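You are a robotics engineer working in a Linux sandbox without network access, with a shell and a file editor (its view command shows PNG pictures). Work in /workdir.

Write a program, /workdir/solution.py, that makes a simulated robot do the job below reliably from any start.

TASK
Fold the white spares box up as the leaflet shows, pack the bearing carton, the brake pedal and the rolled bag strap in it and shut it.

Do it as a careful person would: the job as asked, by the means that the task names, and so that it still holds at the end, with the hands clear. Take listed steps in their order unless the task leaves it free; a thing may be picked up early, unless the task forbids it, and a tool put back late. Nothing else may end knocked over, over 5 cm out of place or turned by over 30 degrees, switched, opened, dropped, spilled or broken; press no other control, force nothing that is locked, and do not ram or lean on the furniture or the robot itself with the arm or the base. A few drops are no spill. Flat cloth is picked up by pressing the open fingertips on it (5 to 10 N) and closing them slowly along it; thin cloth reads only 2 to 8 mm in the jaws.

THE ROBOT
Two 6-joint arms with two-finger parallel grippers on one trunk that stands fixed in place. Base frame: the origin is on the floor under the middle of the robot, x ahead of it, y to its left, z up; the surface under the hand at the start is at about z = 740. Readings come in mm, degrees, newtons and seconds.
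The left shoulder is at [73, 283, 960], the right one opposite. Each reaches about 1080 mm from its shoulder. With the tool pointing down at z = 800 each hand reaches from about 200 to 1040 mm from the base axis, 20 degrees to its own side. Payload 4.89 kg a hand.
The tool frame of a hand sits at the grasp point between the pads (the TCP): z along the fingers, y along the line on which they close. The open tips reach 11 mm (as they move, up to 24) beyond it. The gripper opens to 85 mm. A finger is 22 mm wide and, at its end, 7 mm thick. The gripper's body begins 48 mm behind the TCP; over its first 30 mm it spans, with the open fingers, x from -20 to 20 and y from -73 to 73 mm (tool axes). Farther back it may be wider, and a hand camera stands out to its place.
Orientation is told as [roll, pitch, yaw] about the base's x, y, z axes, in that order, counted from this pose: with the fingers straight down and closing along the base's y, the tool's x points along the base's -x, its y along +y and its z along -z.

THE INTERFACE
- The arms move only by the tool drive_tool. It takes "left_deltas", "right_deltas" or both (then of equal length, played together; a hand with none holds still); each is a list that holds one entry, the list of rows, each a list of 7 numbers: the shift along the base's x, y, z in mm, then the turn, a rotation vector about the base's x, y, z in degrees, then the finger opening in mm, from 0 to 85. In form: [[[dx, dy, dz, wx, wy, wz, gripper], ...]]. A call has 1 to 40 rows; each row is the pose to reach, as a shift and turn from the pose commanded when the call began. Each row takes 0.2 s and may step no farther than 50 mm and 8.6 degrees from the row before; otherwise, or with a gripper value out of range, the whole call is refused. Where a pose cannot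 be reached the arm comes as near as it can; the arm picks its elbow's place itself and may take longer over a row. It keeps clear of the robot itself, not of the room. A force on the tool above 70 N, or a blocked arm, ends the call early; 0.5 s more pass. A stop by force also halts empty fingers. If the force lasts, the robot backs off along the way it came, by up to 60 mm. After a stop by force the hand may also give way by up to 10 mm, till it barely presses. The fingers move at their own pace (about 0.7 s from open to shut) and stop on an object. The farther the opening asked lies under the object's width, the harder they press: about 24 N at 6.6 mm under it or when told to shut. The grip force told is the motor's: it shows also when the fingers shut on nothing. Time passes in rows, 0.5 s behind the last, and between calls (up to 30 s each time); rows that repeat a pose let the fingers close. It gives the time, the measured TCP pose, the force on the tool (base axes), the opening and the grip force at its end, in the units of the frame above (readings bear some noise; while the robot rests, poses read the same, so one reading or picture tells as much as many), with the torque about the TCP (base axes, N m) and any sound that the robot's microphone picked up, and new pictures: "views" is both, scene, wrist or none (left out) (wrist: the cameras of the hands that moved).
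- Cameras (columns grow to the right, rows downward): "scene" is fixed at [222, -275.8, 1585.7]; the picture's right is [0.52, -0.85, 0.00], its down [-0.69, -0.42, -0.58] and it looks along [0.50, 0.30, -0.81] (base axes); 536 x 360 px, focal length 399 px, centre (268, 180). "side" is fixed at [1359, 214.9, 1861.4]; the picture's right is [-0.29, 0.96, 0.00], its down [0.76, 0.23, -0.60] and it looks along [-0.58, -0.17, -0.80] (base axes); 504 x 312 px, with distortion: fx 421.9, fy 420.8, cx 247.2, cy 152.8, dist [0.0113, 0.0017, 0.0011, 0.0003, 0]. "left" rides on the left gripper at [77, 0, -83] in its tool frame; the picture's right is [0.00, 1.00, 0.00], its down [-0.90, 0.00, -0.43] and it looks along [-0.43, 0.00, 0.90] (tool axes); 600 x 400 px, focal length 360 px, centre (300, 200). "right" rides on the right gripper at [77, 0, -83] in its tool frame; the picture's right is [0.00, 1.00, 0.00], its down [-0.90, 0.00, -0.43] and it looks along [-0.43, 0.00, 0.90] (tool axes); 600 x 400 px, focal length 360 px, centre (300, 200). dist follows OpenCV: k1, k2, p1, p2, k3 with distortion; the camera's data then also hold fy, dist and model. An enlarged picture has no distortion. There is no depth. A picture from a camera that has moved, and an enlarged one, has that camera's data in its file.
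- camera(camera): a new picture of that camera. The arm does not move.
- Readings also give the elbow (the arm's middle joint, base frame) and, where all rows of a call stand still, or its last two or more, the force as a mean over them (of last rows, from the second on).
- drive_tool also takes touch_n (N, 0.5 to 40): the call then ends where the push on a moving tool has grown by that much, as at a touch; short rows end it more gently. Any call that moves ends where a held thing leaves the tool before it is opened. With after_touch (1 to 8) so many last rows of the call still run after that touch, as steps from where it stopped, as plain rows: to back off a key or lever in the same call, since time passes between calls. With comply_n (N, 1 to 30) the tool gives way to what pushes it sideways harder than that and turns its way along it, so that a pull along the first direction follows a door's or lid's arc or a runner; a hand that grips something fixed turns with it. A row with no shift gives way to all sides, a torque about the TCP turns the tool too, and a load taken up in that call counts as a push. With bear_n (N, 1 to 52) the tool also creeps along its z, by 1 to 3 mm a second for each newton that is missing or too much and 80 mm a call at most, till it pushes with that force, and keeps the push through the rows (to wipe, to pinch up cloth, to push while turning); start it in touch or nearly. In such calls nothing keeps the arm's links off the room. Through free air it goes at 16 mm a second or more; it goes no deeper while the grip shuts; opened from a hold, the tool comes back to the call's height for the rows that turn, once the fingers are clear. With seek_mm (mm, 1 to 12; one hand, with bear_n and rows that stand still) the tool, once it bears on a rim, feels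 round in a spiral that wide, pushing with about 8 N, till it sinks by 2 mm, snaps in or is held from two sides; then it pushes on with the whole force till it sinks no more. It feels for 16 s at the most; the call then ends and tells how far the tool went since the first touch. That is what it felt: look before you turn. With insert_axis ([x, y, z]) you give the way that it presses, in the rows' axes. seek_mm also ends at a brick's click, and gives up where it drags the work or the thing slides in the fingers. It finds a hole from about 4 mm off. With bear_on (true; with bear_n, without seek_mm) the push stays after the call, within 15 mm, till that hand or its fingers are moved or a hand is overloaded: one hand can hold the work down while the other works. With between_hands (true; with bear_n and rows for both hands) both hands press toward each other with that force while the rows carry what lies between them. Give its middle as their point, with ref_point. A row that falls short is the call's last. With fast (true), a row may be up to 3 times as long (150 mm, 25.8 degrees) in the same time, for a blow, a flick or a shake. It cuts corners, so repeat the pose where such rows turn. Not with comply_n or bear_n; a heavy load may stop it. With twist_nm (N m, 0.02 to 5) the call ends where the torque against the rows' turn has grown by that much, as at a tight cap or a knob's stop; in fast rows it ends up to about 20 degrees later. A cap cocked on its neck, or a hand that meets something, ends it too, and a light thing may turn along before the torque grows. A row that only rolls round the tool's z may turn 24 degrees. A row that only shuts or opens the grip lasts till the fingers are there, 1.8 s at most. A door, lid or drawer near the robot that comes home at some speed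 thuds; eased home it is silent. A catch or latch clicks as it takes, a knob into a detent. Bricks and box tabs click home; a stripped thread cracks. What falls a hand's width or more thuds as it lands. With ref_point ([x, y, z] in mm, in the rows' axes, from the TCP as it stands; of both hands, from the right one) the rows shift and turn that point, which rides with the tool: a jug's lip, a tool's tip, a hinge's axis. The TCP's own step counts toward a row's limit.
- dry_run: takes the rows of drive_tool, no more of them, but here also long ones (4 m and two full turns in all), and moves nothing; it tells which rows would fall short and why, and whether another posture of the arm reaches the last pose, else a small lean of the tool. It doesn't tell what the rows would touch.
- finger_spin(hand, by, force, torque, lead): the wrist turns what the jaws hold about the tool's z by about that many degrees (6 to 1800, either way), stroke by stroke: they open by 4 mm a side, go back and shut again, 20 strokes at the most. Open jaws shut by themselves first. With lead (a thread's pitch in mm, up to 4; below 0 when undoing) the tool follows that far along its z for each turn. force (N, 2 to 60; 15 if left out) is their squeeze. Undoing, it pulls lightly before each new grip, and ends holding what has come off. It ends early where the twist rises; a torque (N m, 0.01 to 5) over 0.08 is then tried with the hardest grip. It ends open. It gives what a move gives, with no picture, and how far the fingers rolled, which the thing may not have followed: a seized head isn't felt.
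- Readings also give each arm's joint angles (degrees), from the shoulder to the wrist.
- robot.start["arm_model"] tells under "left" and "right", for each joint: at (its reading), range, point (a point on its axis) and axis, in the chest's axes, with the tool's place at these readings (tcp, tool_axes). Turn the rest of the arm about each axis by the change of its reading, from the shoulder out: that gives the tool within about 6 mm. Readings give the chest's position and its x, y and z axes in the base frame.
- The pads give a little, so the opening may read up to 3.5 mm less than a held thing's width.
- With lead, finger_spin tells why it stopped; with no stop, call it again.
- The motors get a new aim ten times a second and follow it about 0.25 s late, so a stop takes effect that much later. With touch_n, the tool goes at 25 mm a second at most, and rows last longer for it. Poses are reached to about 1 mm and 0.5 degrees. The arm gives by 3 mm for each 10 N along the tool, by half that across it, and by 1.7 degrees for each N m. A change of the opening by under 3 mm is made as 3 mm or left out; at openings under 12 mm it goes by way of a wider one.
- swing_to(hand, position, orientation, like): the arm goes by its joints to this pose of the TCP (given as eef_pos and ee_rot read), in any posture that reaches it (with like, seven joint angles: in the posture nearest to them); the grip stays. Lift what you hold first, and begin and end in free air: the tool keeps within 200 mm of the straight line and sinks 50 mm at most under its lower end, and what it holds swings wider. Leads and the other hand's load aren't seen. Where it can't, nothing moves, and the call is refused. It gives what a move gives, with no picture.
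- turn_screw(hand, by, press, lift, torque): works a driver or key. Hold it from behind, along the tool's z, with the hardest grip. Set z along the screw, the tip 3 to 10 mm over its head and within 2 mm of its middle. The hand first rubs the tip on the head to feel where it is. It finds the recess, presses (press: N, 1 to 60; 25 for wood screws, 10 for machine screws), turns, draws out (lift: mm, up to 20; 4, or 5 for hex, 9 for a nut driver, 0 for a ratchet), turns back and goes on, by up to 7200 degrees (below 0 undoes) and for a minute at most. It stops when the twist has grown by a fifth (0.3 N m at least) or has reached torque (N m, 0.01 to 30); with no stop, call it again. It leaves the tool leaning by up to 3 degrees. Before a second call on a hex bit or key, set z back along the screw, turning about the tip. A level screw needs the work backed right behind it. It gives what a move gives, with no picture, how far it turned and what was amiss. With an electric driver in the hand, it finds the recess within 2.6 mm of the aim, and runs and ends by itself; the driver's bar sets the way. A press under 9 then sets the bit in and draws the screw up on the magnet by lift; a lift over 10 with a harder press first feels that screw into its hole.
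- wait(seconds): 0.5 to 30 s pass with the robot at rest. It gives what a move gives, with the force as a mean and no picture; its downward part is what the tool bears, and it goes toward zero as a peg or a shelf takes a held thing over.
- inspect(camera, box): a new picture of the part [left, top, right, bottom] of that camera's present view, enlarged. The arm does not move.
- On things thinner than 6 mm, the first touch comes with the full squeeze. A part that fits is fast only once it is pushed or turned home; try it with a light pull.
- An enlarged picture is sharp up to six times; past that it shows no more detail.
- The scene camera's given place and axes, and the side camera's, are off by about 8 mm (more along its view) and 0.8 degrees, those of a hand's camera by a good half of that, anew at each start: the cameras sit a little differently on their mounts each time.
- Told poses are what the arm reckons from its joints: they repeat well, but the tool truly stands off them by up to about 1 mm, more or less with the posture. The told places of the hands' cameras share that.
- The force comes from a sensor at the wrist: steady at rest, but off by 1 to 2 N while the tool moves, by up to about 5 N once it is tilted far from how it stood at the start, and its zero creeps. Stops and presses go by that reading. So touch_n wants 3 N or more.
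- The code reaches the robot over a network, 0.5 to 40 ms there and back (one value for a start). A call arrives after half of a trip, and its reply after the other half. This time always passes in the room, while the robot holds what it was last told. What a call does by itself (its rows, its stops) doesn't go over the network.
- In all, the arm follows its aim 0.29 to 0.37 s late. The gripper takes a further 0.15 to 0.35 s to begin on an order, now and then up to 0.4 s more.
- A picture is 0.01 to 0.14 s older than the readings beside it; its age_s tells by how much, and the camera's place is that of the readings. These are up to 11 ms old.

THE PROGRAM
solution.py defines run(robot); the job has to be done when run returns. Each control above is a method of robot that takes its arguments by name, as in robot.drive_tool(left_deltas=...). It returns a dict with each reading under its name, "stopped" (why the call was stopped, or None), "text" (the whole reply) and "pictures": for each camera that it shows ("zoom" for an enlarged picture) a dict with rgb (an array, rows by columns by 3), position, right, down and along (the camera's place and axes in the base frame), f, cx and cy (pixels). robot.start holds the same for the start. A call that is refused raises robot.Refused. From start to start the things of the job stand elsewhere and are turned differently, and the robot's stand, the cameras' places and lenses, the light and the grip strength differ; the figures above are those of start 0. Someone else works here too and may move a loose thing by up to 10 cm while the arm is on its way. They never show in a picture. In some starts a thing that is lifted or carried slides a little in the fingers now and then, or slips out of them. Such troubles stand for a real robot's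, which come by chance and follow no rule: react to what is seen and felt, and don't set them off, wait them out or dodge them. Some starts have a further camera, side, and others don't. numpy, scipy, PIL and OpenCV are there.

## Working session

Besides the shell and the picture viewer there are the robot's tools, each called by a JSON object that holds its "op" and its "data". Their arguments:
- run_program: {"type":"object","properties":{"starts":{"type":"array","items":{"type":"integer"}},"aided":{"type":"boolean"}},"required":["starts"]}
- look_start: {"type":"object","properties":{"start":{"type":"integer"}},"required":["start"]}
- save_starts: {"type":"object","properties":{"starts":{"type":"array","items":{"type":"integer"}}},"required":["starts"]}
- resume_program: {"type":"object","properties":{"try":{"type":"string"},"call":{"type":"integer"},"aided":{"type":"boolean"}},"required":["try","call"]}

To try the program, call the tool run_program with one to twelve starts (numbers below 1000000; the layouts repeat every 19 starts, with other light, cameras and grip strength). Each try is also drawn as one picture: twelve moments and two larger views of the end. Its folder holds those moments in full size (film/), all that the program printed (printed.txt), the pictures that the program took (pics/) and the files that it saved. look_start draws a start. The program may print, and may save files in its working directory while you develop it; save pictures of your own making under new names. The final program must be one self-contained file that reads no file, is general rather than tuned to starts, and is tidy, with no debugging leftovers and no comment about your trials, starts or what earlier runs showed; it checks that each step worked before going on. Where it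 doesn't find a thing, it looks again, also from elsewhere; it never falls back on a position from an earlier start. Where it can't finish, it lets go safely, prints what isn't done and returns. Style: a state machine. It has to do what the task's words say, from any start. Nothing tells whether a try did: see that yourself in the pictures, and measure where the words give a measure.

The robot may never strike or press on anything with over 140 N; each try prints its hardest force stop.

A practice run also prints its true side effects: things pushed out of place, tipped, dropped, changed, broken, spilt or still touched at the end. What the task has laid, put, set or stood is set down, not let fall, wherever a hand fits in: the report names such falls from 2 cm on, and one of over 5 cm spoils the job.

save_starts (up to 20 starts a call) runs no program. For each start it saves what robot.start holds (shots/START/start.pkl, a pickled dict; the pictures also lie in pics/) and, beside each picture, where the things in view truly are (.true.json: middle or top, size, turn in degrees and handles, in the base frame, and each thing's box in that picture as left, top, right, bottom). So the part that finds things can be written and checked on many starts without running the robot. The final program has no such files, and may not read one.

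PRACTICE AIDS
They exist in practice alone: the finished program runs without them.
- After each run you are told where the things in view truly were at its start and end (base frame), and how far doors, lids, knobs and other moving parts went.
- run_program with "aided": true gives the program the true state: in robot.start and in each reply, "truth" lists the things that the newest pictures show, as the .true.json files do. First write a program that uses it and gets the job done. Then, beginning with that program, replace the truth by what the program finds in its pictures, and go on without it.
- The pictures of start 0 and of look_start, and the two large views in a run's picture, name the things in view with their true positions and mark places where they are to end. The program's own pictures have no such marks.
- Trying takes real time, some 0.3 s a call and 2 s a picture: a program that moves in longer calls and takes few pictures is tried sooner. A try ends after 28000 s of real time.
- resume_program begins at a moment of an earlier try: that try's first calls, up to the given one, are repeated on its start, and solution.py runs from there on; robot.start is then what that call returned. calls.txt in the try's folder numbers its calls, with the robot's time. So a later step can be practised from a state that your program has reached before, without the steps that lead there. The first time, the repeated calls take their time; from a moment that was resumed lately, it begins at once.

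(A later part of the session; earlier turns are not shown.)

{"op": "run_program", "data": {"starts": [8], "aided": true}}

```text
start 8: the program ran to its end; ended at 1 s after 6 calls; force stops 0; side effects: none; picture: runs/002_start8/film.png
truly, at the start (base frame, mm): white spares box middle [696.0, 166.0, 742.0], turned -144.0 degrees; bearing carton middle [592.0, -138.0, 749.0], turned -23.0 degrees; white spares box inside top [698.0, 165.0, 743.0], turned -144.0 degrees; brake pedal middle [479.0, 74.0, 748.0], turned 23.0 degrees; rolled bag strap middle [900.0, 293.0, 749.0], turned 65.0 degrees; white spares box inner wall middle [613.0, 280.0, 742.0], turned to 0.0 degrees (shut 90.0, open 0.0); white spares box wall top middle [628.0, 259.0, 742.0], turned to 0.0 degrees (shut 90.0, open 0.0); white spares box front wall middle [644.0, 238.0, 742.0], turned to -0.1 degrees (shut 90.0, open 0.0); white spares box right front ear middle [550.0, 173.0, 742.0], turned to -0.0 degrees (shut 90.0, open 0.0); white spares box right back ear middle [657.0, 28.0, 742.0], turned to 0.0 degrees (shut 90.0, open 0.0); white spares box right lid wing middle [717.0, -37.0, 742.0], turned to 0.0 degrees (shut 90.0, open 0.0); white spares box left front ear middle [734.0, 308.0, 742.0], turned to -0.0 degrees (shut 90.0, open 0.0); white spares box right side middle [604.0, 99.0, 742.0], turned to -0.0 degrees (shut 90.0, open 0.0); white spares box left side middle [789.0, 234.0, 742.0], turned to -0.0 degrees (shut 90.0, open 0.0); white spares box lid middle [799.0, 27.0, 742.0], turned to 0.1 degrees (shut 90.0, open 0.0); white spares box back wall middle [749.0, 94.0, 742.0], turned to -0.0 degrees (shut 90.0, open 0.0)
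truly, at the end (base frame, mm): white spares box middle [696.0, 166.0, 742.0], turned -144.0 degrees; bearing carton middle [592.0, -138.0, 749.0], turned -23.0 degrees; white spares box inside top [698.0, 165.0, 743.0], turned -144.0 degrees; brake pedal middle [479.0, 74.0, 748.0], turned 23.0 degrees; rolled bag strap middle [900.0, 293.0, 749.0], turned 65.0 degrees; white spares box inner wall middle [613.0, 280.0, 742.0], turned to 0.0 degrees (shut 90.0, open 0.0); white spares box wall top middle [628.0, 259.0, 742.0], turned to 0.0 degrees (shut 90.0, open 0.0); white spares box front wall middle [644.0, 238.0, 742.0], turned to -0.1 degrees (shut 90.0, open 0.0); white spares box right front ear middle [550.0, 173.0, 742.0], turned to -0.0 degrees (shut 90.0, open 0.0); white spares box right back ear middle [657.0, 28.0, 742.0], turned to 0.0 degrees (shut 90.0, open 0.0); white spares box right lid wing middle [717.0, -37.0, 742.0], turned to 0.0 degrees (shut 90.0, open 0.0); white spares box left front ear middle [734.0, 308.0, 742.0], turned to -0.0 degrees (shut 90.0, open 0.0); white spares box right side middle [604.0, 99.0, 742.0], turned to -0.0 degrees (shut 90.0, open 0.0); white spares box left side middle [789.0, 234.0, 742.0], turned to -0.0 degrees (shut 90.0, open 0.0); white spares box lid middle [799.0, 27.0, 742.0], turned to 0.1 degrees (shut 90.0, open 0.0); white spares box back wall middle [749.0, 94.0, 742.0], turned to -0.0 degrees (shut 90.0, open 0.0)
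truly, parts that move: white spares box inner wall turns from 90 (shut) to 0 (open) degrees: 0 at the start, 0 to 0 on the way, 0 at the end; white spares box wall top turns from 90 (shut) to 0 (open) degrees: 0 at the start, 0 to 0 on the way, 0 at the end; white spares box front wall turns from 90 (shut) to 0 (open) degrees: -0.1 at the start, -0.1 to -0.1 on the way, -0.1 at the end; white spares box right front ear turns from 90 (shut) to 0 (open) degrees: -0 at the start, -0 to -0 on the way, -0 at the end; white spares box right back ear turns from 90 (shut) to 0 (open) degrees: 0 at the start, 0 to 0 on the way, 0 at the end; white spares box right lid wing turns from 90 (shut) to 0 (open) degrees: 0 at the start, 0 to 0 on the way, 0 at the end; white spares box left front ear turns from 90 (shut) to 0 (open) degrees: -0 at the start, -0 to -0 on the way, -0 at the end; white spares box right side turns from 90 (shut) to 0 (open) degrees: -0 at the start, -0 to -0 on the way, -0 at the end
.0, 748.0], 'size': [54.0, 39.0, 16.0], 'yaw': 23.0, 'tilt': 0, 'foot_top_z': [740.0, 756.0]}
{'name': 'rolled bag strap', 'centre': [900.0, 293.0, 749.0], 'size': [42.0, 42.0, 19.0], 'yaw': 65.0, 'tilt': 0, 'foot_top_z': [740.0, 759.0]}
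{'name': 'white spares box inner wall', 'centre': [613.0, 280.0, 742.0], 'handles': [[605.0, 291.0, 742.0]], 'moves': 'turns', 'axis': [0.81, 0.59, 0.0], 'pivot': [627.0, 262.0, 742.0], 'now': 0.0, 'shut_open': [90.0, 0.0]}
{'name': 'white spares box wall top', 'centre': [628.0, 259.0, 742.0], 'moves': 'turns', 'axis': [0.81, 0.59, 0.0], 'pivot': [631.0, 256.0, 742.0], 'now': 0.0, 'shut_open': [90.0, 0.0]}
{'name': 'white spares box front wall', 'centre': [644.0, 238.0, 742.0], 'moves': 'turns', 'axis': [0.81, 0.59, 0.0], 'pivot': [657.0, 220.0, 742.0], 'now': -0.1, 'shut_open': [90.0, 0.0]}
{'name': 'white spares box right front ear', 'centre': [550.0, 173.0, 742.0], 'handles': [[541.0, 194.0, 742.0]], 'moves': 'turns', 'axis': [0.81, 0.59, 0.0], 'pivot': [567.0, 150.0, 742.0], 'now': -0.0, 'shut_open': [90.0, 0.0]}
{'name': 'white spares box right back ear', 'centre': [657.0, 28.0, 742.0], 'handles': [[672.0, 15.0, 742.0]], 'moves': 'turns', 'axis': [-0.81, -0.59, 0.0], 'pivot': [641.0, 48.0, 742.0], 'now': 0.0, 'shut_open': [90.0, 0.0]}
{'name': 'white spares box right lid wing', 'centre': [717.0, -37.0, 742.0], 'handles': [[713.0, -52.0, 742.0]], 'moves': 'turns', 'axis': [-0.59, 0.81, 0.0], 'pivot': [729.0, -25.0, 742.0], 'now': 0.0, 'shut_open': [90.0, 0.0]}
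{'name': 'white spares box left front ear', 'centre': [734.0, 308.0, 742.0], 'handles': [[714.0, 320.0, 742.0]], 'moves': 'turns', 'axis': [0.81, 0.59, 0.0], 'pivot': [752.0, 285.0, 742.0], 'now': -0.0, 'shut_open': [90.0, 0.0]}
{'name': 'white spares box right side', 'centre': [604.0, 99.0, 742.0], 'moves': 'turns', 'axis': [-0.59, 0.81, 0.0], 'pivot': [623.0, 112.0, 742.0], 'now': -0.0, 'shut_open': [90.0, 0.0]}
{'name': 'white spares box left side', 'centre': [789.0, 234.0, 742.0], 'moves': 'turns', 'axis': [0.59, -0.81, 0.0], 'pivot': [770.0, 220.0, 742.0], 'now': -0.0, 'shut_open': [90.0, 0.0]}
{'name': 'white spares box lid', 'centre': [799.0, 27.0, 742.0], 'moves': 'turns', 'axis': [-0.81, -0.59, 0.0], 'pivot': [762.0, 76.0, 741.0], 'now': 0.1, 'shut_open': [90.0, 0.0]}
{'name': 'white spares box back wall', 'centre': [749.0, 94.0, 742.0], 'moves': 'turns', 'axis': [-0.81, -0.59, 0.0], 'pivot': [736.0, 113.0, 742.0], 'now': -0.0, 'shut_open': [90.0, 0.0]}
```

```bash
cd /workdir; ls -R runs/002_start8; head -c 1500 runs/002_start8/printed.txt; cat runs/002_start8/calls.txt
```

```text
runs/002_start8:
blank.png
calls.txt
film
film.png
leaf.png
leaf1.png
leaf2.png
leaf3.png
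leaf4.png
pics
printed.txt
solution.py

runs/002_start8/film:
00_0s.png
01_0s.png
02_0s.png
03_0s.png
04_0s.png
05_0s.png
06_1s.png
07_1s.png
08_1s.png
09_1s.png
10_1s.png
11_1s.png

runs/002_start8/pics:
000_left.json
000_left.png
000_right.json
000_right.png
000_scene.json
000_scene.png
000_side.json
000_side.png
001_zoom.json
001_zoom.png
002_zoom.json
002_zoom.png
003_zoom.json
003_zoom.png
004_zoom.json
004_zoom.png
005_zoom.json
005_zoom.png
006_zoom.json
006_zoom.png
leaf (360, 536, 3) {'position': array([ 852. ,  694.4, 1519.5]), 'right': array([-0.9645,  0.2642,  0.    ]), 'down': array([ 0.1931,  0.705 , -0.6824]), 'along': array([-0.1803, -0.6582, -0.7309]), 'f': 722.0, 'cx': 459.4, 'cy': 282.9, 'age_s': 0.034}
leaf1 (360, 536, 3) {'position': array([ 852. ,  694.4, 1519.5]), 'right': array([-0.9645,  0.2642,  0.    ]), 'down': array([ 0.1931,  0.705 , -0.6824]), 'along': array([-0.1803, -0.6582, -0.7309]), 'f': 1516.2, 'cx': 964.8, 'cy': 396.0, 'age_s': 0.044}
leaf2 (360, 536, 3) {'position': array([ 852. ,  694.4, 1519.5]), 'right': array([-0.9645,  0.2642,  0.    ]), 'down': array([ 0.1931,  0.705 , -0.6824]), 'along': array([-0.1803, -0.6582, -0.7309]), 'f': 1516.2, 'cx': 710.8, 'cy': 558.0, 'age_s': 0.021}
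leaf3 (360, 536, 3) {'position': array([ 852. ,  694.4, 1519.5]), 'right': array([-0.9645,  0.2642,  0.    ]), 'down': array([ 0.1931,  0.705 , -0.6824]), 'along': array([-0.1803, -0.6582, -0.7309]), 'f': 1516.2, 'cx': 854.8, 'cy': 216.0, 'age_s': 0.032}
leaf4 (360, 536, 3) {'position': array([ 852. ,  694.4, 1519.5]), 'right': array([-0.9645,  0.2642,  0.    ]), 'down': array([ 0.1931,  0.705 , -0.6824]), 'along': array([-0.1803, -0.6582, -0.7309]), 'f': 1516.2, 'cx': 602.8, 'cy': 396.0, 'age_s': 0.042}
blank (360, 536, 3) {'position': array([ 852. ,  694.4, 1519.5]), 'right': array([-0.9645,  0.2642,  0.    ]), 'down': array([ 0.1931,  0.705 , -0.6824]), 'along': array([-0.1803, -0.6582, -0.7309]), 'f': 891.9, 'cx': 274.4, 'c1 0.0 s inspect
2 0.1 s inspect
3 0.2 s inspect
4 0.4 s inspect
5 0.5 s inspect
6 0.6 s inspect
```

View /workdir/runs/002_start8/leaf.png

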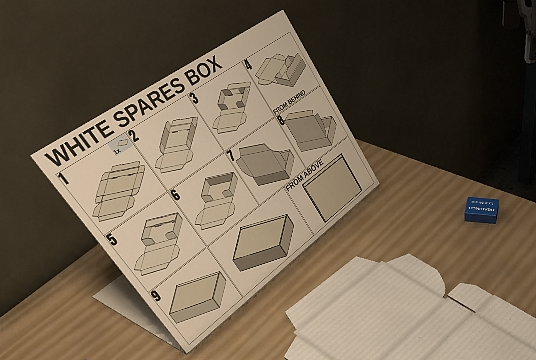

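View /workdir/runs/002_start8/blank.png

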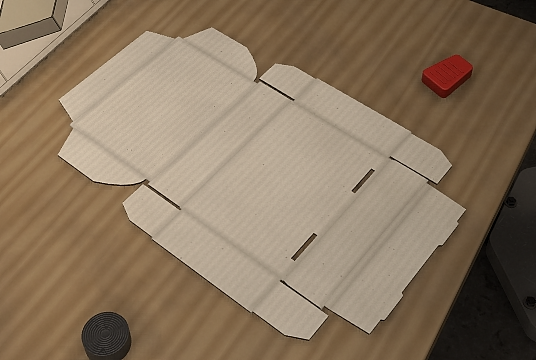

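```bash
cd /workdir; cat > solution.py <<'E'
from PIL import Image
import pickle
def run(robot):
    out=[]
    for x in range(10,230,70):
        for y in range(15,225,48):
            r = robot.inspect(camera='scene', box=[x,y,x+89,y+60])
            out.append(r['pictures']['zoom'])
    for x in range(160,360,70):
        for y in range(155,310,48):
            r = robot.inspect(camera='scene', box=[x,y,x+89,y+60])
            out.append(r['pictures']['zoom'])
    pickle.dump(out,open('z.pkl','wb'))
E
```

```text
(no output)
```

{"op": "run_program", "data": {"starts": [8]}}

```text
start 8: the program ran to its end; ended at 1 s after 32 calls; force stops 0; side effects: none; picture: runs/003_start8/film.png
truly, at the start (base frame, mm): white spares box middle [696.0, 166.0, 742.0], turned -144.0 degrees; bearing carton middle [592.0, -138.0, 749.0], turned -23.0 degrees; white spares box inside top [698.0, 165.0, 743.0], turned -144.0 degrees; brake pedal middle [479.0, 74.0, 748.0], turned 23.0 degrees; rolled bag strap middle [900.0, 293.0, 749.0], turned 65.0 degrees; white spares box inner wall middle [613.0, 280.0, 742.0], turned to 0.0 degrees (shut 90.0, open 0.0); white spares box wall top middle [628.0, 259.0, 742.0], turned to 0.0 degrees (shut 90.0, open 0.0); white spares box front wall middle [644.0, 238.0, 742.0], turned to -0.1 degrees (shut 90.0, open 0.0); white spares box right front ear middle [550.0, 173.0, 742.0], turned to -0.0 degrees (shut 90.0, open 0.0); white spares box right back ear middle [657.0, 28.0, 742.0], turned to 0.0 degrees (shut 90.0, open 0.0); white spares box right lid wing middle [717.0, -37.0, 742.0], turned to 0.0 degrees (shut 90.0, open 0.0); white spares box left front ear middle [734.0, 308.0, 742.0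], turned to -0.0 degrees (shut 90.0, open 0.0); white spares box right side middle [604.0, 99.0, 742.0], turned to -0.0 degrees (shut 90.0, open 0.0); white spares box left side middle [789.0, 234.0, 742.0], turned to -0.0 degrees (shut 90.0, open 0.0); white spares box lid middle [799.0, 27.0, 742.0], turned to 0.1 degrees (shut 90.0, open 0.0); white spares box back wall middle [749.0, 94.0, 742.0], turned to -0.0 degrees (shut 90.0, open 0.0)
truly, at the end (base frame, mm): white spares box middle [696.0, 166.0, 742.0], turned -144.0 degrees; bearing carton middle [592.0, -138.0, 749.0], turned -23.0 degrees; white spares box inside top [698.0, 165.0, 743.0], turned -144.0 degrees; brake pedal middle [479.0, 74.0, 748.0], turned 23.0 degrees; rolled bag strap middle [900.0, 293.0, 749.0], turned 65.0 degrees; white spares box inner wall middle [613.0, 280.0, 742.0], turned to 0.0 degrees (shut 90.0, open 0.0); white spares box wall top middle [628.0, 259.0, 742.0], turned to 0.0 degrees (shut 90.0, open 0.0); white spares box front wall middle [644.0, 238.0, 742.0], turned to -0.1 degrees (shut 90.0, open 0.0); white spares box right front ear middle [550.0, 173.0, 742.0], turned to -0.0 degrees (shut 90.0, open 0.0); white spares box right back ear middle [657.0, 28.0, 742.0], turned to 0.0 degrees (shut 90.0, open 0.0); white spares box right lid wing middle [717.0, -37.0, 742.0], turned to 0.0 degrees (shut 90.0, open 0.0); white spares box left front ear middle [734.0, 308.0, 742.0], turned to -0.0 degrees (shut 90.0, open 0.0); white spares box right side middle [604.0, 99.0, 742.0], turned to -0.0 degrees (shut 90.0, open 0.0); white spares box left side middle [789.0, 234.0, 742.0], turned to -0.0 degrees (shut 90.0, open 0.0); white spares box lid middle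 [799.0, 27.0, 742.0], turned to 0.1 degrees (shut 90.0, open 0.0); white spares box back wall middle [749.0, 94.0, 742.0], turned to -0.0 degrees (shut 90.0, open 0.0)
truly, parts that move: white spares box inner wall turns from 90 (shut) to 0 (open) degrees: 0 at the start, 0 to 0 on the way, 0 at the end; white spares box wall top turns from 90 (shut) to 0 (open) degrees: 0 at the start, 0 to 0 on the way, 0 at the end; white spares box front wall turns from 90 (shut) to 0 (open) degrees: -0.1 at the start, -0.1 to -0.1 on the way, -0.1 at the end; white spares box right front ear turns from 90 (shut) to 0 (open) degrees: -0 at the start, -0 to -0 on the way, -0 at the end; white spares box right back ear turns from 90 (shut) to 0 (open) degrees: 0 at the start, 0 to 0 on the way, 0 at the end; white spares box right lid wing turns from 90 (shut) to 0 (open) degrees: 0 at the start, 0 to 0 on the way, 0 at the end; white spares box left front ear turns from 90 (shut) to 0 (open) degrees: -0 at the start, -0 to -0 on the way, -0 at the end; white spares box right side turns from 90 (shut) to 0 (open) degrees: -0 at the start, -0 to -0 on the way, -0 at the end
```

```bash
cd /workdir; mkdir -p dev; cat > dev/util.py <<'E'
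import numpy as np, cv2, pickle, json, glob
def proj(p, P):
    d = np.asarray(P,float) - np.asarray(p['position'])
    z = d @ np.asarray(p['along'])
    x = d @ np.asarray(p['right']) / z; y = d @ np.asarray(p['down']) / z
    if 'dist' in p:
        k1,k2,p1,p2,k3 = p['dist']; r2=x*x+y*y
        s=1+k1*r2+k2*r2**2+k3*r2**3
        x,y = x*s+2*p1*x*y+p2*(r2+2*x*x), y*s+p1*(r2+2*y*y)+2*p2*x*y
    return np.stack([p['cx']+p['f']*x, p['cy']+p.get('fy',p['f'])*y],-1)
def mosaic(pics, P):
    acc=np.zeros(P.shape[:2]+(3,)); w=np.zeros(P.shape[:2])
    for p in pics:
        uv=proj(p,P).astype(np.float32)-0.5
        h,wd=p['rgb'].shape[:2]
        im=cv2.remap(p['rgb'],uv[...,0],uv[...,1],cv2.INTER_LINEAR)
        m=np.clip(np.minimum(np.minimum(uv[...,0],wd-1-uv[...,0]),np.minimum(uv[...,1],h-1-uv[...,1])),0,None)**2
        acc+=im*m[...,None]; w+=m
    return (acc/np.maximum(w,1e-9)[...,None]).astype(np.uint8)
def loadpic(base):
    from PIL import Image
    p=json.load(open(base+'.json')); p['rgb']=np.array(Image.open(base+'.png').convert('RGB')); return p
def truth(s):
    T={}
    for f in glob.glob(f'/workdir/shots/{s}/pics/*.true.json'):
        for t in json.load(open(f))['things']: T[t['name']]=t
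    return T
E
python3 - <<'E'
import sys; sys.path.insert(0,'dev')
from util import *
from PIL import Image
Z=pickle.load(open('runs/003_start8/z.pkl','rb'))
L=loadpic('runs/002_start8/pics/001_zoom')
def ray(p,u,v): return np.array(p['along'])+np.array(p['right'])*(u-p['cx'])/p['f']+np.array(p['down'])*(v-p['cy'])/p['f']
c=[(30,154),(283,10),(380,184),(187,352)]
H=cv2.getPerspectiveTransform(np.float32([(0,0),(1680,0),(1680,1240),(0,1240)]),np.float32(c))
X,Y=np.meshgrid(np.arange(1680),np.arange(1240))
q=np.stack([X,Y,np.ones_like(X)],-1)@H.T; q=q[...,:2]/q[...,2:]
P=np.array(L['position'])+1000*(np.array(L['along'])+np.array(L['right'])*((q[...,0:1]-L['cx'])/L['f'])+np.array(L['down'])*((q[...,1:2]-L['cy'])/L['f']))
Image.fromarray(np.clip(mosaic(Z,P)*1.3,0,255).astype(np.uint8)).save('tmp/leaflet.png')
a=np.radians(-144); ex=np.array([np.cos(a),np.sin(a),0]); ey=np.array([-np.sin(a),np.cos(a),0])
X,Y=np.meshgrid(np.arange(-170,170,1/3),np.arange(300,-200,-1/3))
P=np.array([696,166,743.])+X[...,None]*ex+Y[...,None]*ey
Image.fromarray(mosaic(Z,P)).save('tmp/blank.png')
E
```

```text
(no output)
```

View /workdir/tmp/leaflet.png

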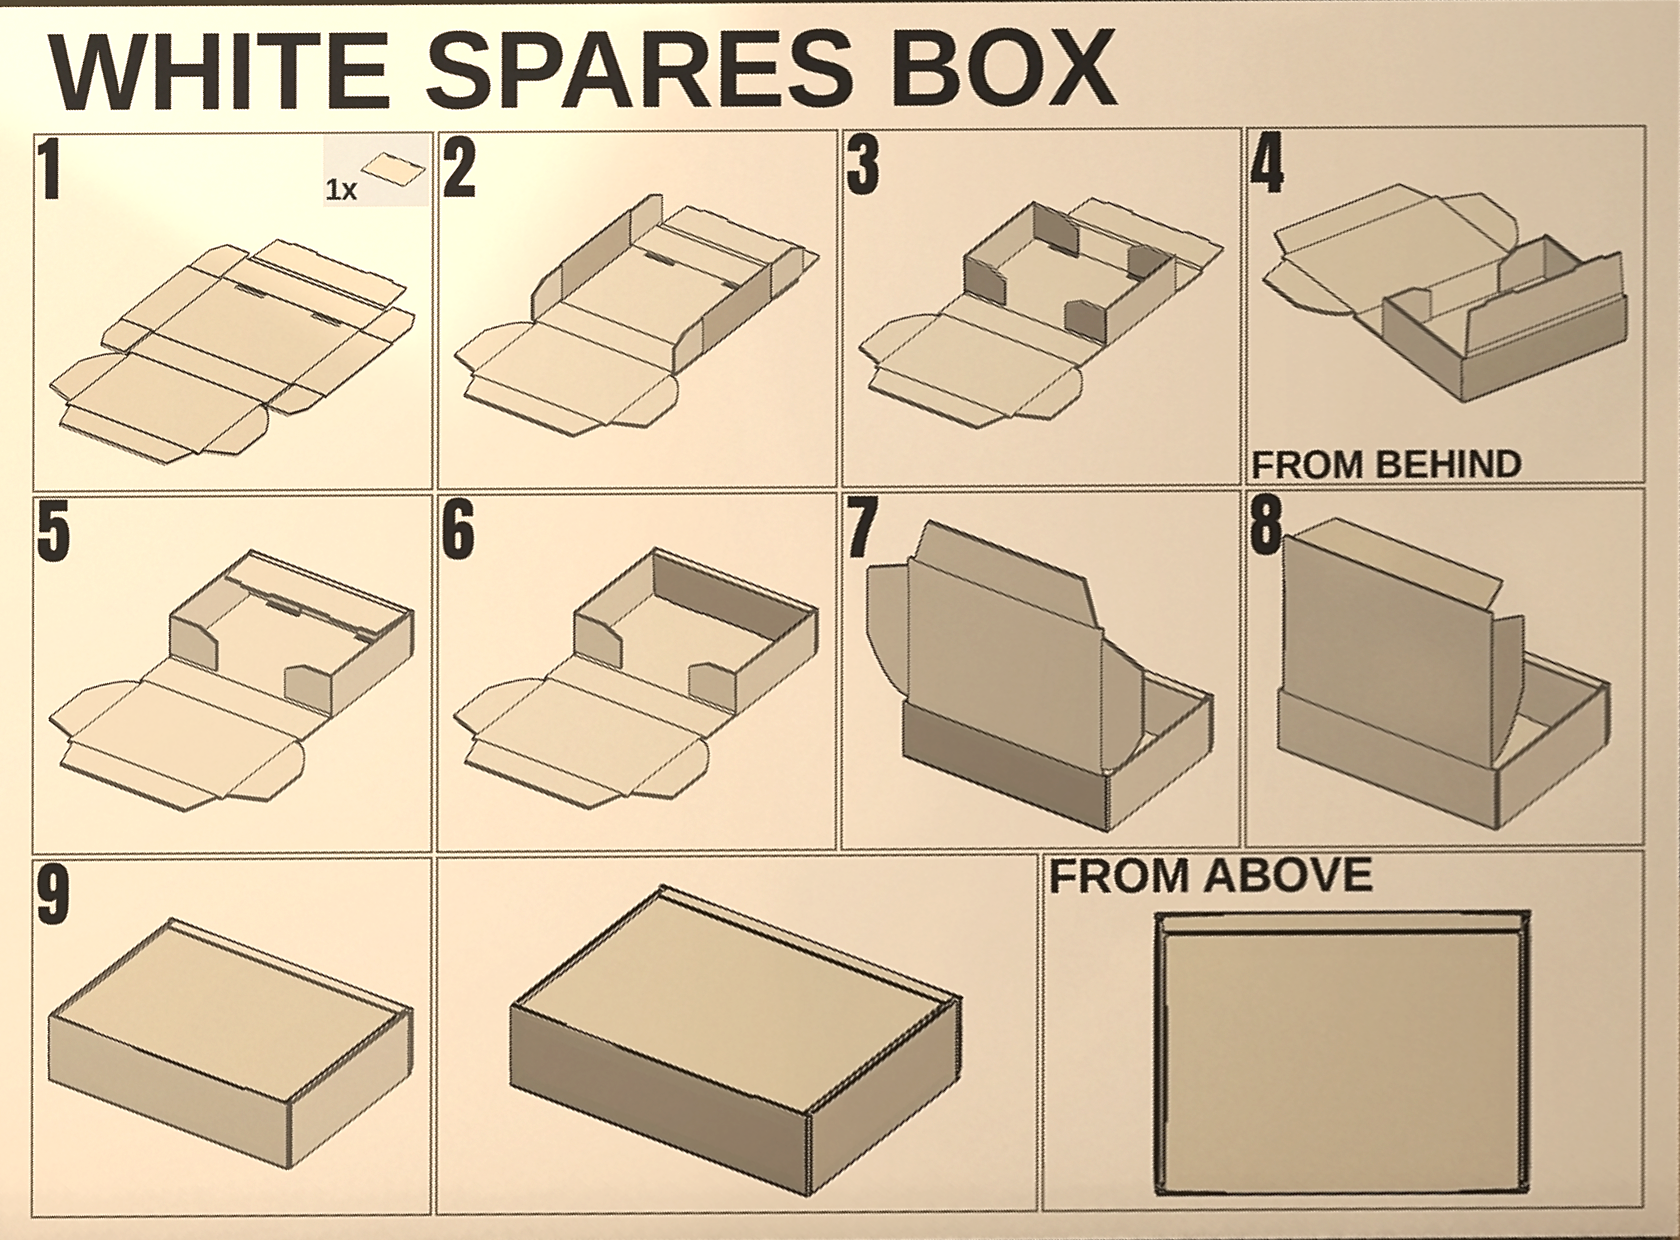

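View /workdir/tmp/blank.png

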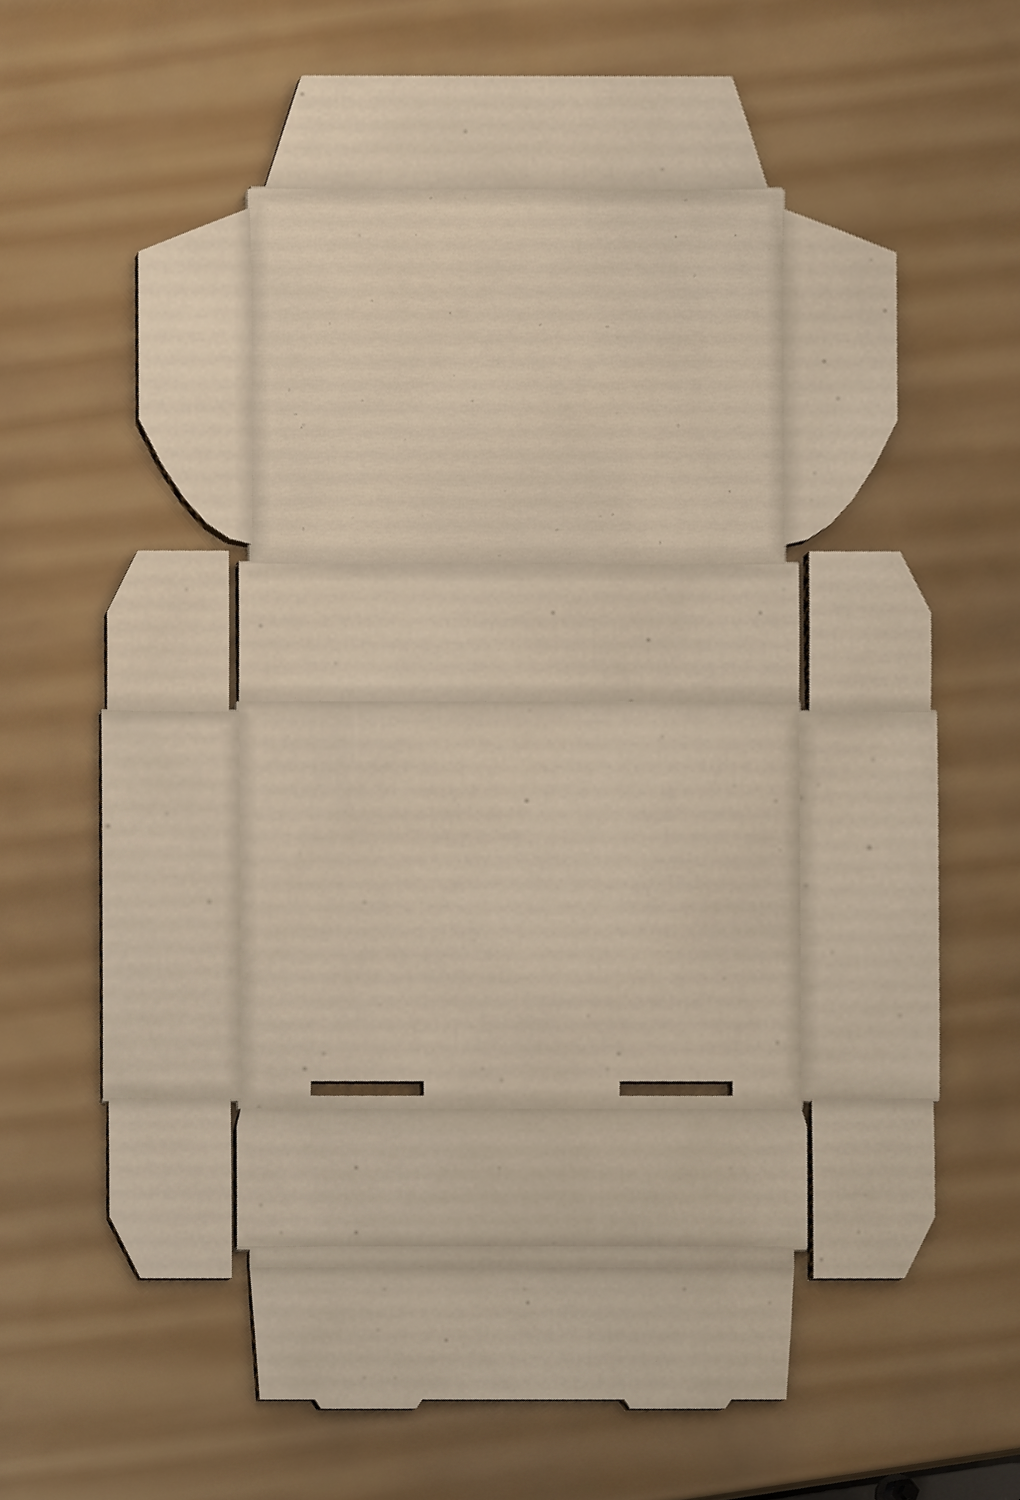

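```bash
cd /workdir; pip list 2>/dev/null; which gcc g++ cc; python3 - <<'E'
import sys; sys.path.insert(0,'dev')
from util import *
import collections
acc=collections.defaultdict(list)
for s in range(19):
    T=truth(s); b=T['white spares box']
    c=np.array(b['centre']); a=np.radians(b['yaw'])
    R=np.array([[np.cos(a),-np.sin(a),0],[np.sin(a),np.cos(a),0],[0,0,1]])
    c[2]=740
    for n,t in T.items():
        if 'pivot' in t:
            acc[n].append(np.r_[(np.array(t['pivot'])-c)@R,(np.array(t['centre'])-c)@R, np.array(t['axis'])@R])
    t=T['white spares box inside']; acc['inside'].append((np.array(t['top'])-c)@R)
for n,v in acc.items(): print(n,len(v),np.round(np.mean(v,0),1))
E
```

```text
white spares box right lid wing 18 [ 86.8 173.4   1.4 103.5 175.9   1.4  -0.   -1.    0. ]
white spares box right back ear 15 [114.5  63.2   1.3 113.7  88.6   1.3   1.   -0.    0. ]
white spares box lid flap 10 [ 0.000e+00  2.345e+02  1.700e+00  1.000e-01  2.527e+02  1.700e+00
  1.000e+00 -0.000e+00  0.000e+00]
white spares box lid 13 [ -0.3 111.6   1.   -0.4 173.3   1.6   1.   -0.    0. ]
white spares box back wall 16 [-0.3 66.6  1.5 -0.3 89.3  1.5  1.   0.   0. ]
white spares box right side 13 [ 91.3  -0.    1.4 114.1   0.    1.4  -0.   -1.    0. ]
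white spares box inner wall 19 [-1.000e-01 -1.183e+02  1.500e+00 -1.000e-01 -1.408e+02  1.400e+00
 -1.000e+00  0.000e+00  0.000e+00]
white spares box left lid wing 9 [ -86.9  173.2    1.6 -103.5  176.1    1.6    0.     1.     0. ]
white spares box wall top 19 [-1.000e-01 -1.117e+02  1.500e+00 -1.000e-01 -1.151e+02  1.500e+00
 -1.000e+00  0.000e+00  0.000e+00]
inside 19 [-0.2  1.6  3. ]
white spares box left front ear 16 [-114.8  -63.3    1.5 -114.1  -91.9    1.5   -1.    -0.     0. ]
white spares box right front ear 13 [114.5 -63.4   1.4 113.8 -92.    1.4  -1.    0.    0. ]
white spares box left side 14 [-9.140e+01 -1.000e-01  1.500e+00 -1.143e+02 -2.000e-01  1.500e+00
 -0.000e+00  1.000e+00  0.000e+00]
white spares box front wall 15 [ -0.1 -66.6   1.4  -0.3 -89.3   1.4  -1.   -0.    0. ]
white spares box left back ear 11 [-114.7   63.3    1.5 -113.7   88.7    1.5    1.    -0.     0. ]which: no gcc in (/usr/local/sbin:/usr/local/bin:/usr/sbin:/usr/bin:/sbin:/bin)
which: no g++ in (/usr/local/sbin:/usr/local/bin:/usr/sbin:/usr/bin:/sbin:/bin)
which: no cc in (/usr/local/sbin:/usr/local/bin:/usr/sbin:/usr/bin:/sbin:/bin)
```

```bash
cd /workdir; cat > dev/lib.py <<'E'
import numpy as np, cv2, pickle, time
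from PIL import Image
from scipy.spatial.transform import Rotation as Rot
np.set_printoptions(precision=1, suppress=True, linewidth=200)
R0 = np.diag([-1., 1., -1.])
def rot(axis, deg):
    a = np.asarray(axis, float); return Rot.from_rotvec(a/np.linalg.norm(a)*np.radians(deg)).as_matrix()
X, Y, Z = np.eye(3)
def V(*a): return np.array(a, float)
def Rof(rpy): return Rot.from_euler('xyz', rpy, degrees=True).as_matrix() @ R0
def rv(R): return Rot.from_matrix(R).as_rotvec(degrees=True)
class Rig:
    def __init__(s, robot):
        s.r = robot; s.last = robot.start; s.cmd = {}; s.g = {}; s.T = {}; s.n = 0
        s.note(robot.start)
        for h in ('left', 'right'):
            s.cmd[h] = s.meas(h); s.g[h] = float(np.clip(s.last[h+'_opening'], 0, 85))
            if s.g[h] < 1.5: s.g[h] = 0.
    def note(s, r):
        if 'left_eef_pos' in r: s.last = r
        for t in r.get('truth', []) or []: s.T[t['name'].replace('white spares box ', '')] = t
    def meas(s, h): return np.array(s.last[h+'_eef_pos'], float), Rof(s.last[h+'_ee_rot'])
    def F(s, h): return np.array(s.last[h+'_ft_force'])
    def go(s, left=None, right=None, mm=30, deg=7, hold=0, **kw):
        """each: list of (p,R,g) in base frame, equal length"""
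        W = {h: w for h, w in (('left', left), ('right', right)) if w is not None}
        n = len(next(iter(W.values())))
        rows = {h: [] for h in W}; cur = {h: (*s.cmd[h], s.g[h]) for h in W}
        for i in range(n):
            k = 1
            for h in W:
                p, R, g = W[h][i]
                k = max(k, int(np.ceil(np.linalg.norm(p-cur[h][0])/mm - 1e-6)), int(np.ceil(np.linalg.norm(rv(R@cur[h][1].T))/deg - 1e-6)))
            for h in W:
                p, R, g = W[h][i]; w = rv(R@cur[h][1].T)
                for j in range(1, k+1):
                    rows[h].append((cur[h][0]+(p-cur[h][0])*j/k, Rot.from_rotvec(w*j/k, degrees=True).as_matrix()@cur[h][1], g))
                cur[h] = W[h][i]
        for h in W: rows[h] += [rows[h][-1]]*hold
        N = len(rows[next(iter(W))])
        for a in range(0, N, 40):
            args = {h+'_deltas': [[[*map(float, p-s.cmd[h][0]), *map(float, rv(R@s.cmd[h][1].T)), float(g)] for p, R, g in rows[h][a:a+40]]] for h in W}
            r = s.r.drive_tool(**args, **kw); s.note(r); s.n += 1
            for h in W:
                p, R, g = rows[h][a:a+40][-1]; s.g[h] = g
                s.cmd[h] = s.meas(h) if (r['stopped'] or 'bear_n' in kw or 'comply_n' in kw) else (p, R)
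            if r['stopped']:
                print('   STOP', r['stopped']); break
        for ln in r['text'].split('\n'):
            if 'sound' in ln.lower() or 'short' in ln.lower(): print('   >>', ln)
        return r
    def look(s, cams=('scene', 'side')):
        for c in cams: s.note(s.r.camera(camera=c))
    def frame(s):
        b = s.T['white spares box']; s.O = V(b['centre'][0], b['centre'][1], 740); s.B = rot(Z, b['yaw'])
    def P(s, *p): return s.O + s.B @ V(*p)
    def loc(s, p): return s.B.T @ (np.asarray(p) - s.O)
    def st(s, tag=''):
        print(tag, 't=%.0f' % s.last['t'], *[f"{h[0]}: {s.loc(s.meas(h)[0])} F{s.B.T@s.F(h)} o{s.last[h+'_opening']:.1f}" for h in ('left', 'right')])
    def ang(s, tag=''):
        b = s.T['white spares box']
        print('   ', tag, 'box', s.loc(b['centre']), b['yaw'], b['tilt'], {k: t['now'] for k, t in s.T.items() if 'now' in t and abs(t['now']) > .5})
    def zoom(s, name, p, cam='scene', w=300):
        c = s.r.start['pictures'][cam] if cam in s.r.start.get('pictures', {}) and cam in ('scene', 'side') else s.r.camera(camera=cam)['pictures'][cam]
        d = np.asarray(p) - c['position']; z = d @ c['along']
        u = c['cx']+c['f']*(d@c['right'])/z; v = c['cy']+c['f']*(d@c['down'])/z; k = c['f']*w/z/2
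        H, Wd = c['rgb'].shape[:2]
        r = s.r.inspect(camera=cam, box=[int(max(0,u-k)), int(max(0,v-k*.67)), int(min(Wd,u+k)), int(min(H,v+k*.67))]); s.note(r)
        Image.fromarray(r['pictures']['zoom']['rgb']).save(name+'.png')
E
cat > dev/mk.sh <<'E'
#!/bin/bash
cat /workdir/dev/lib.py "$@" > /workdir/solution.py
E
chmod +x dev/mk.sh
cat > dev/e1.py <<'E'
def run(robot):
    s = Rig(robot); s.frame(); s.ang()
    # tool yaw: closing axis along box x
    yaw = s.T['white spares box']['yaw']
    Rr = rot(Z, yaw+90) @ R0
    RL = s.B @ rot(Y, -20) @ s.B.T @ Rr
    s.go(left=[(s.P(-60,0,120), RL, 0)], right=[(s.P(160,0,120), Rr, 0)], hold=2)
    s.st('above')
    r = s.go(left=[(s.P(-60,0,45), RL, 0)], right=[(s.P(160,0,40), Rr, 0)], hold=2); print(r['text']); print(r.keys())
    s.st()
    r = s.go(right=[(s.P(160,0,10), Rr, 0)], mm=2, touch_n=4); s.st('touch'); print(r['text'])
    r = robot.wait(seconds=0.5); s.note(r); s.st('wait')
    zt = s.loc(s.meas('right')[0])[2]
    s.zoom('a', s.P(150,0,30), 'scene', 200); s.zoom('a2', s.P(150,0,30), 'side', 200)
    r = s.go(left=[(s.P(-60,0,10), RL, 0)], mm=2, touch_n=4); s.st('touch L')
    r = s.go(left=[(*s.cmd['left'], 0)], hold=8, bear_n=20, bear_on=True); s.st('bear L'); print(r['text'])
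    s.go(right=[(s.P(160,0,zt+3), Rr, 0)], hold=2); s.st('up')
    s.go(right=[(s.P(160,0,zt+1.2), Rr, 0)], hold=2); s.st('up')
    r = s.go(right=[(s.P(135,0,zt+1.2), Rr, 0)], mm=1.5, touch_n=4); s.st('edge')
    s.look(); s.ang()
    s.zoom('b', s.P(150,0,30), 'scene', 200); s.zoom('b2', s.P(150,0,30), 'side', 200)
E
dev/mk.sh dev/e1.py
```

```text
(no output)
```

{"op": "run_program", "data": {"starts": [1], "aided": true}}

```text
start 1: the program ran to its end; ended at 21 s after 15 calls; force stops 0; side effects: spares is still touched; spares right side is still touched; picture: runs/004_start1/film.png
truly, at the start (base frame, mm): white spares box middle [728.0, 69.0, 741.0], turned -124.0 degrees; bearing carton middle [509.0, -62.0, 749.0], turned -163.0 degrees; white spares box inside top [730.0, 68.0, 743.0], turned -124.0 degrees; brake pedal middle [621.0, -195.0, 748.0], turned 21.0 degrees; rolled bag strap middle [897.0, 262.0, 749.0], turned 11.0 degrees; white spares box left front ear middle [715.0, 215.0, 741.0], turned to -0.0 degrees (shut 90.0, open 0.0); white spares box right back ear middle [739.0, -75.0, 741.0], turned to 0.0 degrees (shut 90.0, open 0.0); white spares box right side middle [665.0, -26.0, 741.0], turned to 0.0 degrees (shut 90.0, open 0.0); white spares box right front ear middle [589.0, 25.0, 741.0], turned to -0.0 degrees (shut 90.0, open 0.0); white spares box inner wall middle [611.0, 147.0, 741.0], turned to 0.0 degrees (shut 90.0, open 0.0); white spares box right lid wing middle [817.0, -115.0, 741.0], turned to 0.0 degrees (shut 90.0, open 0.0); white spares box wall top middle [633.0, 133.0, 741.0], turned to -0.0 degrees (shut 90.0, open 0.0); white spares box left side middle [792.0, 164.0,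 741.0], turned to 0.0 degrees (shut 90.0, open 0.0); white spares box front wall middle [654.0, 119.0, 741.0], turned to -0.0 degrees (shut 90.0, open 0.0); white spares box back wall middle [803.0, 20.0, 741.0], turned to -0.0 degrees (shut 90.0, open 0.0); white spares box lid middle [873.0, -27.0, 741.0], turned to -0.0 degrees (shut 90.0, open 0.0)
truly, at the end (base frame, mm): white spares box middle [729.0, 69.0, 741.0], turned -124.0 degrees; bearing carton middle [509.0, -62.0, 749.0], turned -163.0 degrees; white spares box inside top [730.0, 68.0, 743.0], turned -124.0 degrees; brake pedal middle [621.0, -195.0, 748.0], turned 21.0 degrees; rolled bag strap middle [897.0, 262.0, 749.0], turned 11.0 degrees; white spares box right side middle [665.0, -26.0, 741.0], turned to -0.0 degrees (shut 90.0, open 0.0); white spares box left side middle [792.0, 164.0, 741.0], turned to 0.1 degrees (shut 90.0, open 0.0); white spares box right front ear middle [589.0, 25.0, 742.0], turned to 0.0 degrees (shut 90.0, open 0.0); white spares box right back ear middle [739.0, -75.0, 742.0], turned to 0.1 degrees (shut 90.0, open 0.0); white spares box left back ear middle [865.0, 114.0, 741.0], turned to 0.0 degrees (shut 90.0, open 0.0); white spares box back wall middle [803.0, 19.0, 741.0], turned to 0.0 degrees (shut 90.0, open 0.0); white spares box front wall middle [654.0, 118.0, 741.0], turned to 0.0 degrees (shut 90.0, open 0.0); white spares box left front ear middle [715.0, 215.0, 742.0], turned to 0.0 degrees (shut 90.0, open 0.0); white spares box wall top middle [633.0, 133.0, 742.0], turned to -0.0 degrees (shut 90.0, open 0.0); white spares box inner wall middle [612.0, 147.0, 742.0], turned to -0.0 degrees (shut 90.0, open 0.0); white spares box left lid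 wing middle [933.0, 58.0, 742.0], turned to 0.0 degrees (shut 90.0, open 0.0)
truly, parts that move: white spares box left front ear turns from 90 (shut) to 0 (open) degrees: -0 at the start, -0 to -0 on the way, 0 at the end; white spares box right back ear turns from 90 (shut) to 0 (open) degrees: 0 at the start, 0 to 0.1 on the way, 0.1 at the end; white spares box right side turns from 90 (shut) to 0 (open) degrees: 0 at the start, 0 to 0 on the way, -0 at the end; white spares box right front ear turns from 90 (shut) to 0 (open) degrees: -0 at the start, -0 to -0 on the way, 0 at the end; white spares box inner wall turns from 90 (shut) to 0 (open) degrees: 0 at the start, 0 to 0 on the way, -0 at the end; white spares box right lid wing turns from 90 (shut) to 0 (open) degrees: 0 at the start, 0 to 0 on the way, 0 at the end; white spares box wall top turns from 90 (shut) to 0 (open) degrees: -0 at the start, -0 to -0 on the way, -0 at the end; white spares box left side turns from 90 (shut) to 0 (open) degrees: 0 at the start, 0 to 0.1 on the way, 0.1 at the end
.5, 0.0, 68.6, 111.0, 72.3, -27.9]
left_elbow: [389.0, 369.9, 1225.0]
right_eef_pos: [638.5, -63.1, 763.7]
right_ee_rot: [-0.1, -0.3, -33.9]
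right_ft_force: [0.0, -0.2, 0.5]
right_moment: [0.03, 0.02, 0.01]
right_opening: 0.0
right_grip_force: 31.0
right_joint angles: [20.4, 41.8, 0.0, 92.0, 133.9, 90.3, 54.3]
right_elbow: [323.1, -315.2, 1277.0]
right joints allow a turn about the tool's z of: [120.0, -230.0]
chest position: [-0.2, 0.0, 960.2]
chest axes: [[1.0, 0.0, 0.0], [0.0, 1.0, 0.0], [0.0, 0.0, 1.0]]
stopped in row 10 (right hand): the force on the tool changed by as much as was asked; the commanded pose now lies on the row's line, as far along as the tool got
wait t=8 l: [-59.6  -0.2  44.9] F[0.5 0.2 0.4] o0.0 r: [159.6  -0.3  23.7] F[-0.2  0.5 -0.1] o0.0
   STOP stopped in row 13 (left hand): the force on the tool changed by as much as was asked; the commanded pose now lies on the row's line, as far along as the tool got
touch L t=12 l: [-59.7   0.   26.5] F[ 0.3 -0.1  2. ] o0.0 r: [159.6  -0.3  23.7] F[0.3 0.1 0.3] o0.0
bear L t=14 l: [-59.2   0.1  25.4] F[-5.1 -5.5 19.7] o0.0 r: [159.7  -0.7  24. ] F[0.  0.5 0.1] o0.0
t: 14.0
left_eef_pos: [761.2, 118.0, 765.4]
left_ee_rot: [-19.5, -0.1, -33.9]
left_ft_force: [-1.7, 7.3, 19.7]
left_mean force: [-1.2, 5.89, 17.04]
left_still pressing with: 20
left_moment: [0.15, 0.08, -0.02]
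left_opening: 0.0
left_grip_force: 31.3
left_joint angles: [7.6, 53.0, 0.0, 68.9, 113.1, 72.5, -27.8]
left_elbow: [396.1, 368.0, 1215.9]
right_eef_pos: [638.1, -63.0, 764.0]
right_ee_rot: [-0.1, -0.3, -33.9]
right_ft_force: [0.4, -0.3, 0.1]
right_mean force: [0.29, -0.23, -0.06]
right_moment: [0.04, 0.06, 0.01]
right_opening: 0.0
right_grip_force: 31.6
right_joint angles: [20.4, 41.8, 0.0, 92.0, 133.9, 90.3, 54.3]
right_elbow: [323.1, -315.2, 1277.0]
left joints allow a turn about the tool's z of: [140.0, -200.0]
chest position: [-0.6, 0.1, 960.2]
chest axes: [[1.0, 0.0, 0.0005], [0.0, 1.0, -0.0001], [-0.0005, 0.0001, 1.0]]
up t=15 l: [-59.1   0.2  25.4] F[-4.9 -5.2 19.7] o0.0 r: [160.3  -0.5  27.4] F[-0.3  0.6  0. ] o0.0
up t=16 l: [-59.    0.2  25.4] F[-4.9 -5.1 19.5] o0.0 r: [160.   -0.   25.4] F[ 0.3 -0.1  0.1] o0.0
   STOP stopped in row 17 (right hand): the force on the tool changed by as much as was asked; the commanded pose now lies on the row's line, as far along as the tool got
edge t=20 l: [-58.9   0.3  25.4] F[-4.7 -4.5 19.6] o0.0 r: [138.7  -0.4  26.7] F[ 0.2 -1.1  1.7] o0.0
     box [-0.6  0.8  1. ] -124.0 0 {}
```

```bash
cd /workdir; head -c 2500 runs/004_start1/printed.txt; cat > dev/mont.py <<'E'
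import sys
from PIL import Image, ImageDraw
import numpy as np
fs=sys.argv[2:]; n=int(sys.argv[1])
ims=[Image.open(f).convert('RGB') for f in fs]
w=max(i.width for i in ims); h=max(i.height for i in ims)
W=Image.new('RGB',(w*n,h*((len(ims)+n-1)//n)))
for k,(i,f) in enumerate(zip(ims,fs)):
    a=np.array(i)/255.; i=Image.fromarray((a**0.7*255).astype(np.uint8))
    ImageDraw.Draw(i).text((4,4),f.split('/')[-1],fill=(255,255,0)); W.paste(i,(k%n*w,k//n*h))
W.save('/workdir/tmp/m.png')
E
cd runs/004_start1; python3 ../../dev/mont.py 2 a.png a2.png b.png b2.png
```

```text
     box [0. 0. 1.] -124.0 0 {}
above t=3 l: [-59.8   0.2 120.1] F[-0.6  0.2  0.4] o0.0 r: [159.2  -0.1 119.9] F[ 1.1  0.3 -0.4] o0.0
t: 4.7
left_eef_pos: [761.3, 118.6, 784.8]
left_ee_rot: [-19.8, -0.1, -33.9]
left_ft_force: [-0.2, -0.1, 0.4]
left_mean force: [0.32, -0.22, 0.19]
left_moment: [0.01, -0.04, 0.02]
left_opening: 0.0
left_grip_force: 30.8
left_joint angles: [7.5, 51.5, 0.0, 68.5, 111.0, 72.3, -27.9]
left_elbow: [389.0, 369.9, 1225.0]
right_eef_pos: [638.6, -63.1, 780.0]
right_ee_rot: [-0.1, -0.3, -33.9]
right_ft_force: [-0.2, -0.2, 0.0]
right_mean force: [0.12, -0.04, -0.33]
right_moment: [0.02, -0.03, 0.0]
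right_opening: 0.0
right_grip_force: 31.1
right_joint angles: [20.4, 40.3, 0.0, 91.8, 132.1, 90.3, 54.3]
right_elbow: [315.0, -318.0, 1284.0]
left joints allow a turn about the tool's z of: [140.0, -200.0]
right joints allow a turn about the tool's z of: [120.0, -230.0]
chest position: [-0.2, 0.0, 960.2]
chest axes: [[1.0, 0.0, 0.0], [0.0, 1.0, 0.0], [0.0, 0.0, 1.0]]
dict_keys(['stopped', 'text', 't', 'left_eef_pos', 'left_ee_rot', 'left_ft_force', 'left_mean force', 'left_moment', 'left_opening', 'left_grip_force', 'left_joint angles', 'left_elbow', 'right_eef_pos', 'right_ee_rot', 'right_ft_force', 'right_mean force', 'right_moment', 'right_opening', 'right_grip_force', 'right_joint angles', 'right_elbow', "left joints allow a turn about the tool's z of", "right joints allow a turn about the tool's z of", 'chest position', 'chest axes', 'truth', 'pictures'])
 t=5 l: [-59.7  -0.1  44.8] F[ 0.2 -0.1  0.4] o0.0 r: [159.5  -0.2  40. ] F[ 0.3 -0.1  0. ] o0.0
   STOP stopped in row 10 (right hand): the force on the tool changed by as much as was asked; the commanded pose now lies on the row's line, as far along as the tool got
touch t=7 l: [-59.6  -0.2  44.9] F[0.2 0.  0.3] o0.0 r: [159.6  -0.3  23.7] F[0.2 0.1 0.5] o0.0
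t: 7.3
left_eef_pos: [761.2, 118.5, 784.9]
left_ee_rot: [-19.8, -0.1, -33.9]
left_ft_force: [-0.1, -0.2, 0.3]
left_moment: [0.01, -0.01, 0.01]
left_opening: 0.0
left_grip_force: 31.4
left_joint angles: [7.5, 51.5, 0.0, 68.6, 111.0, 72.3, -27.9]
left_elbow: [389.0, 369.9, 1225.0]
right_eef_pos: [638.5, -63.1, 763.7]
right_ee_rot: [-0.1, -0.3, -33.9]
right_ft_force: [0.0, -0.2, 0.5]
right_moment: [0.03, 0.02, 0.01]
right_opening: 0.0
right_grip_force: 31.0
right_joint angles: [20.4, 41.8, 0.0, 92.0, 133.9, 90.3, 54.3]
right_elbow: [323.1, -315.2, 1277.0]
right joints allow a turn about the tool's z of: [120.0, -230.0]
chest posit
```

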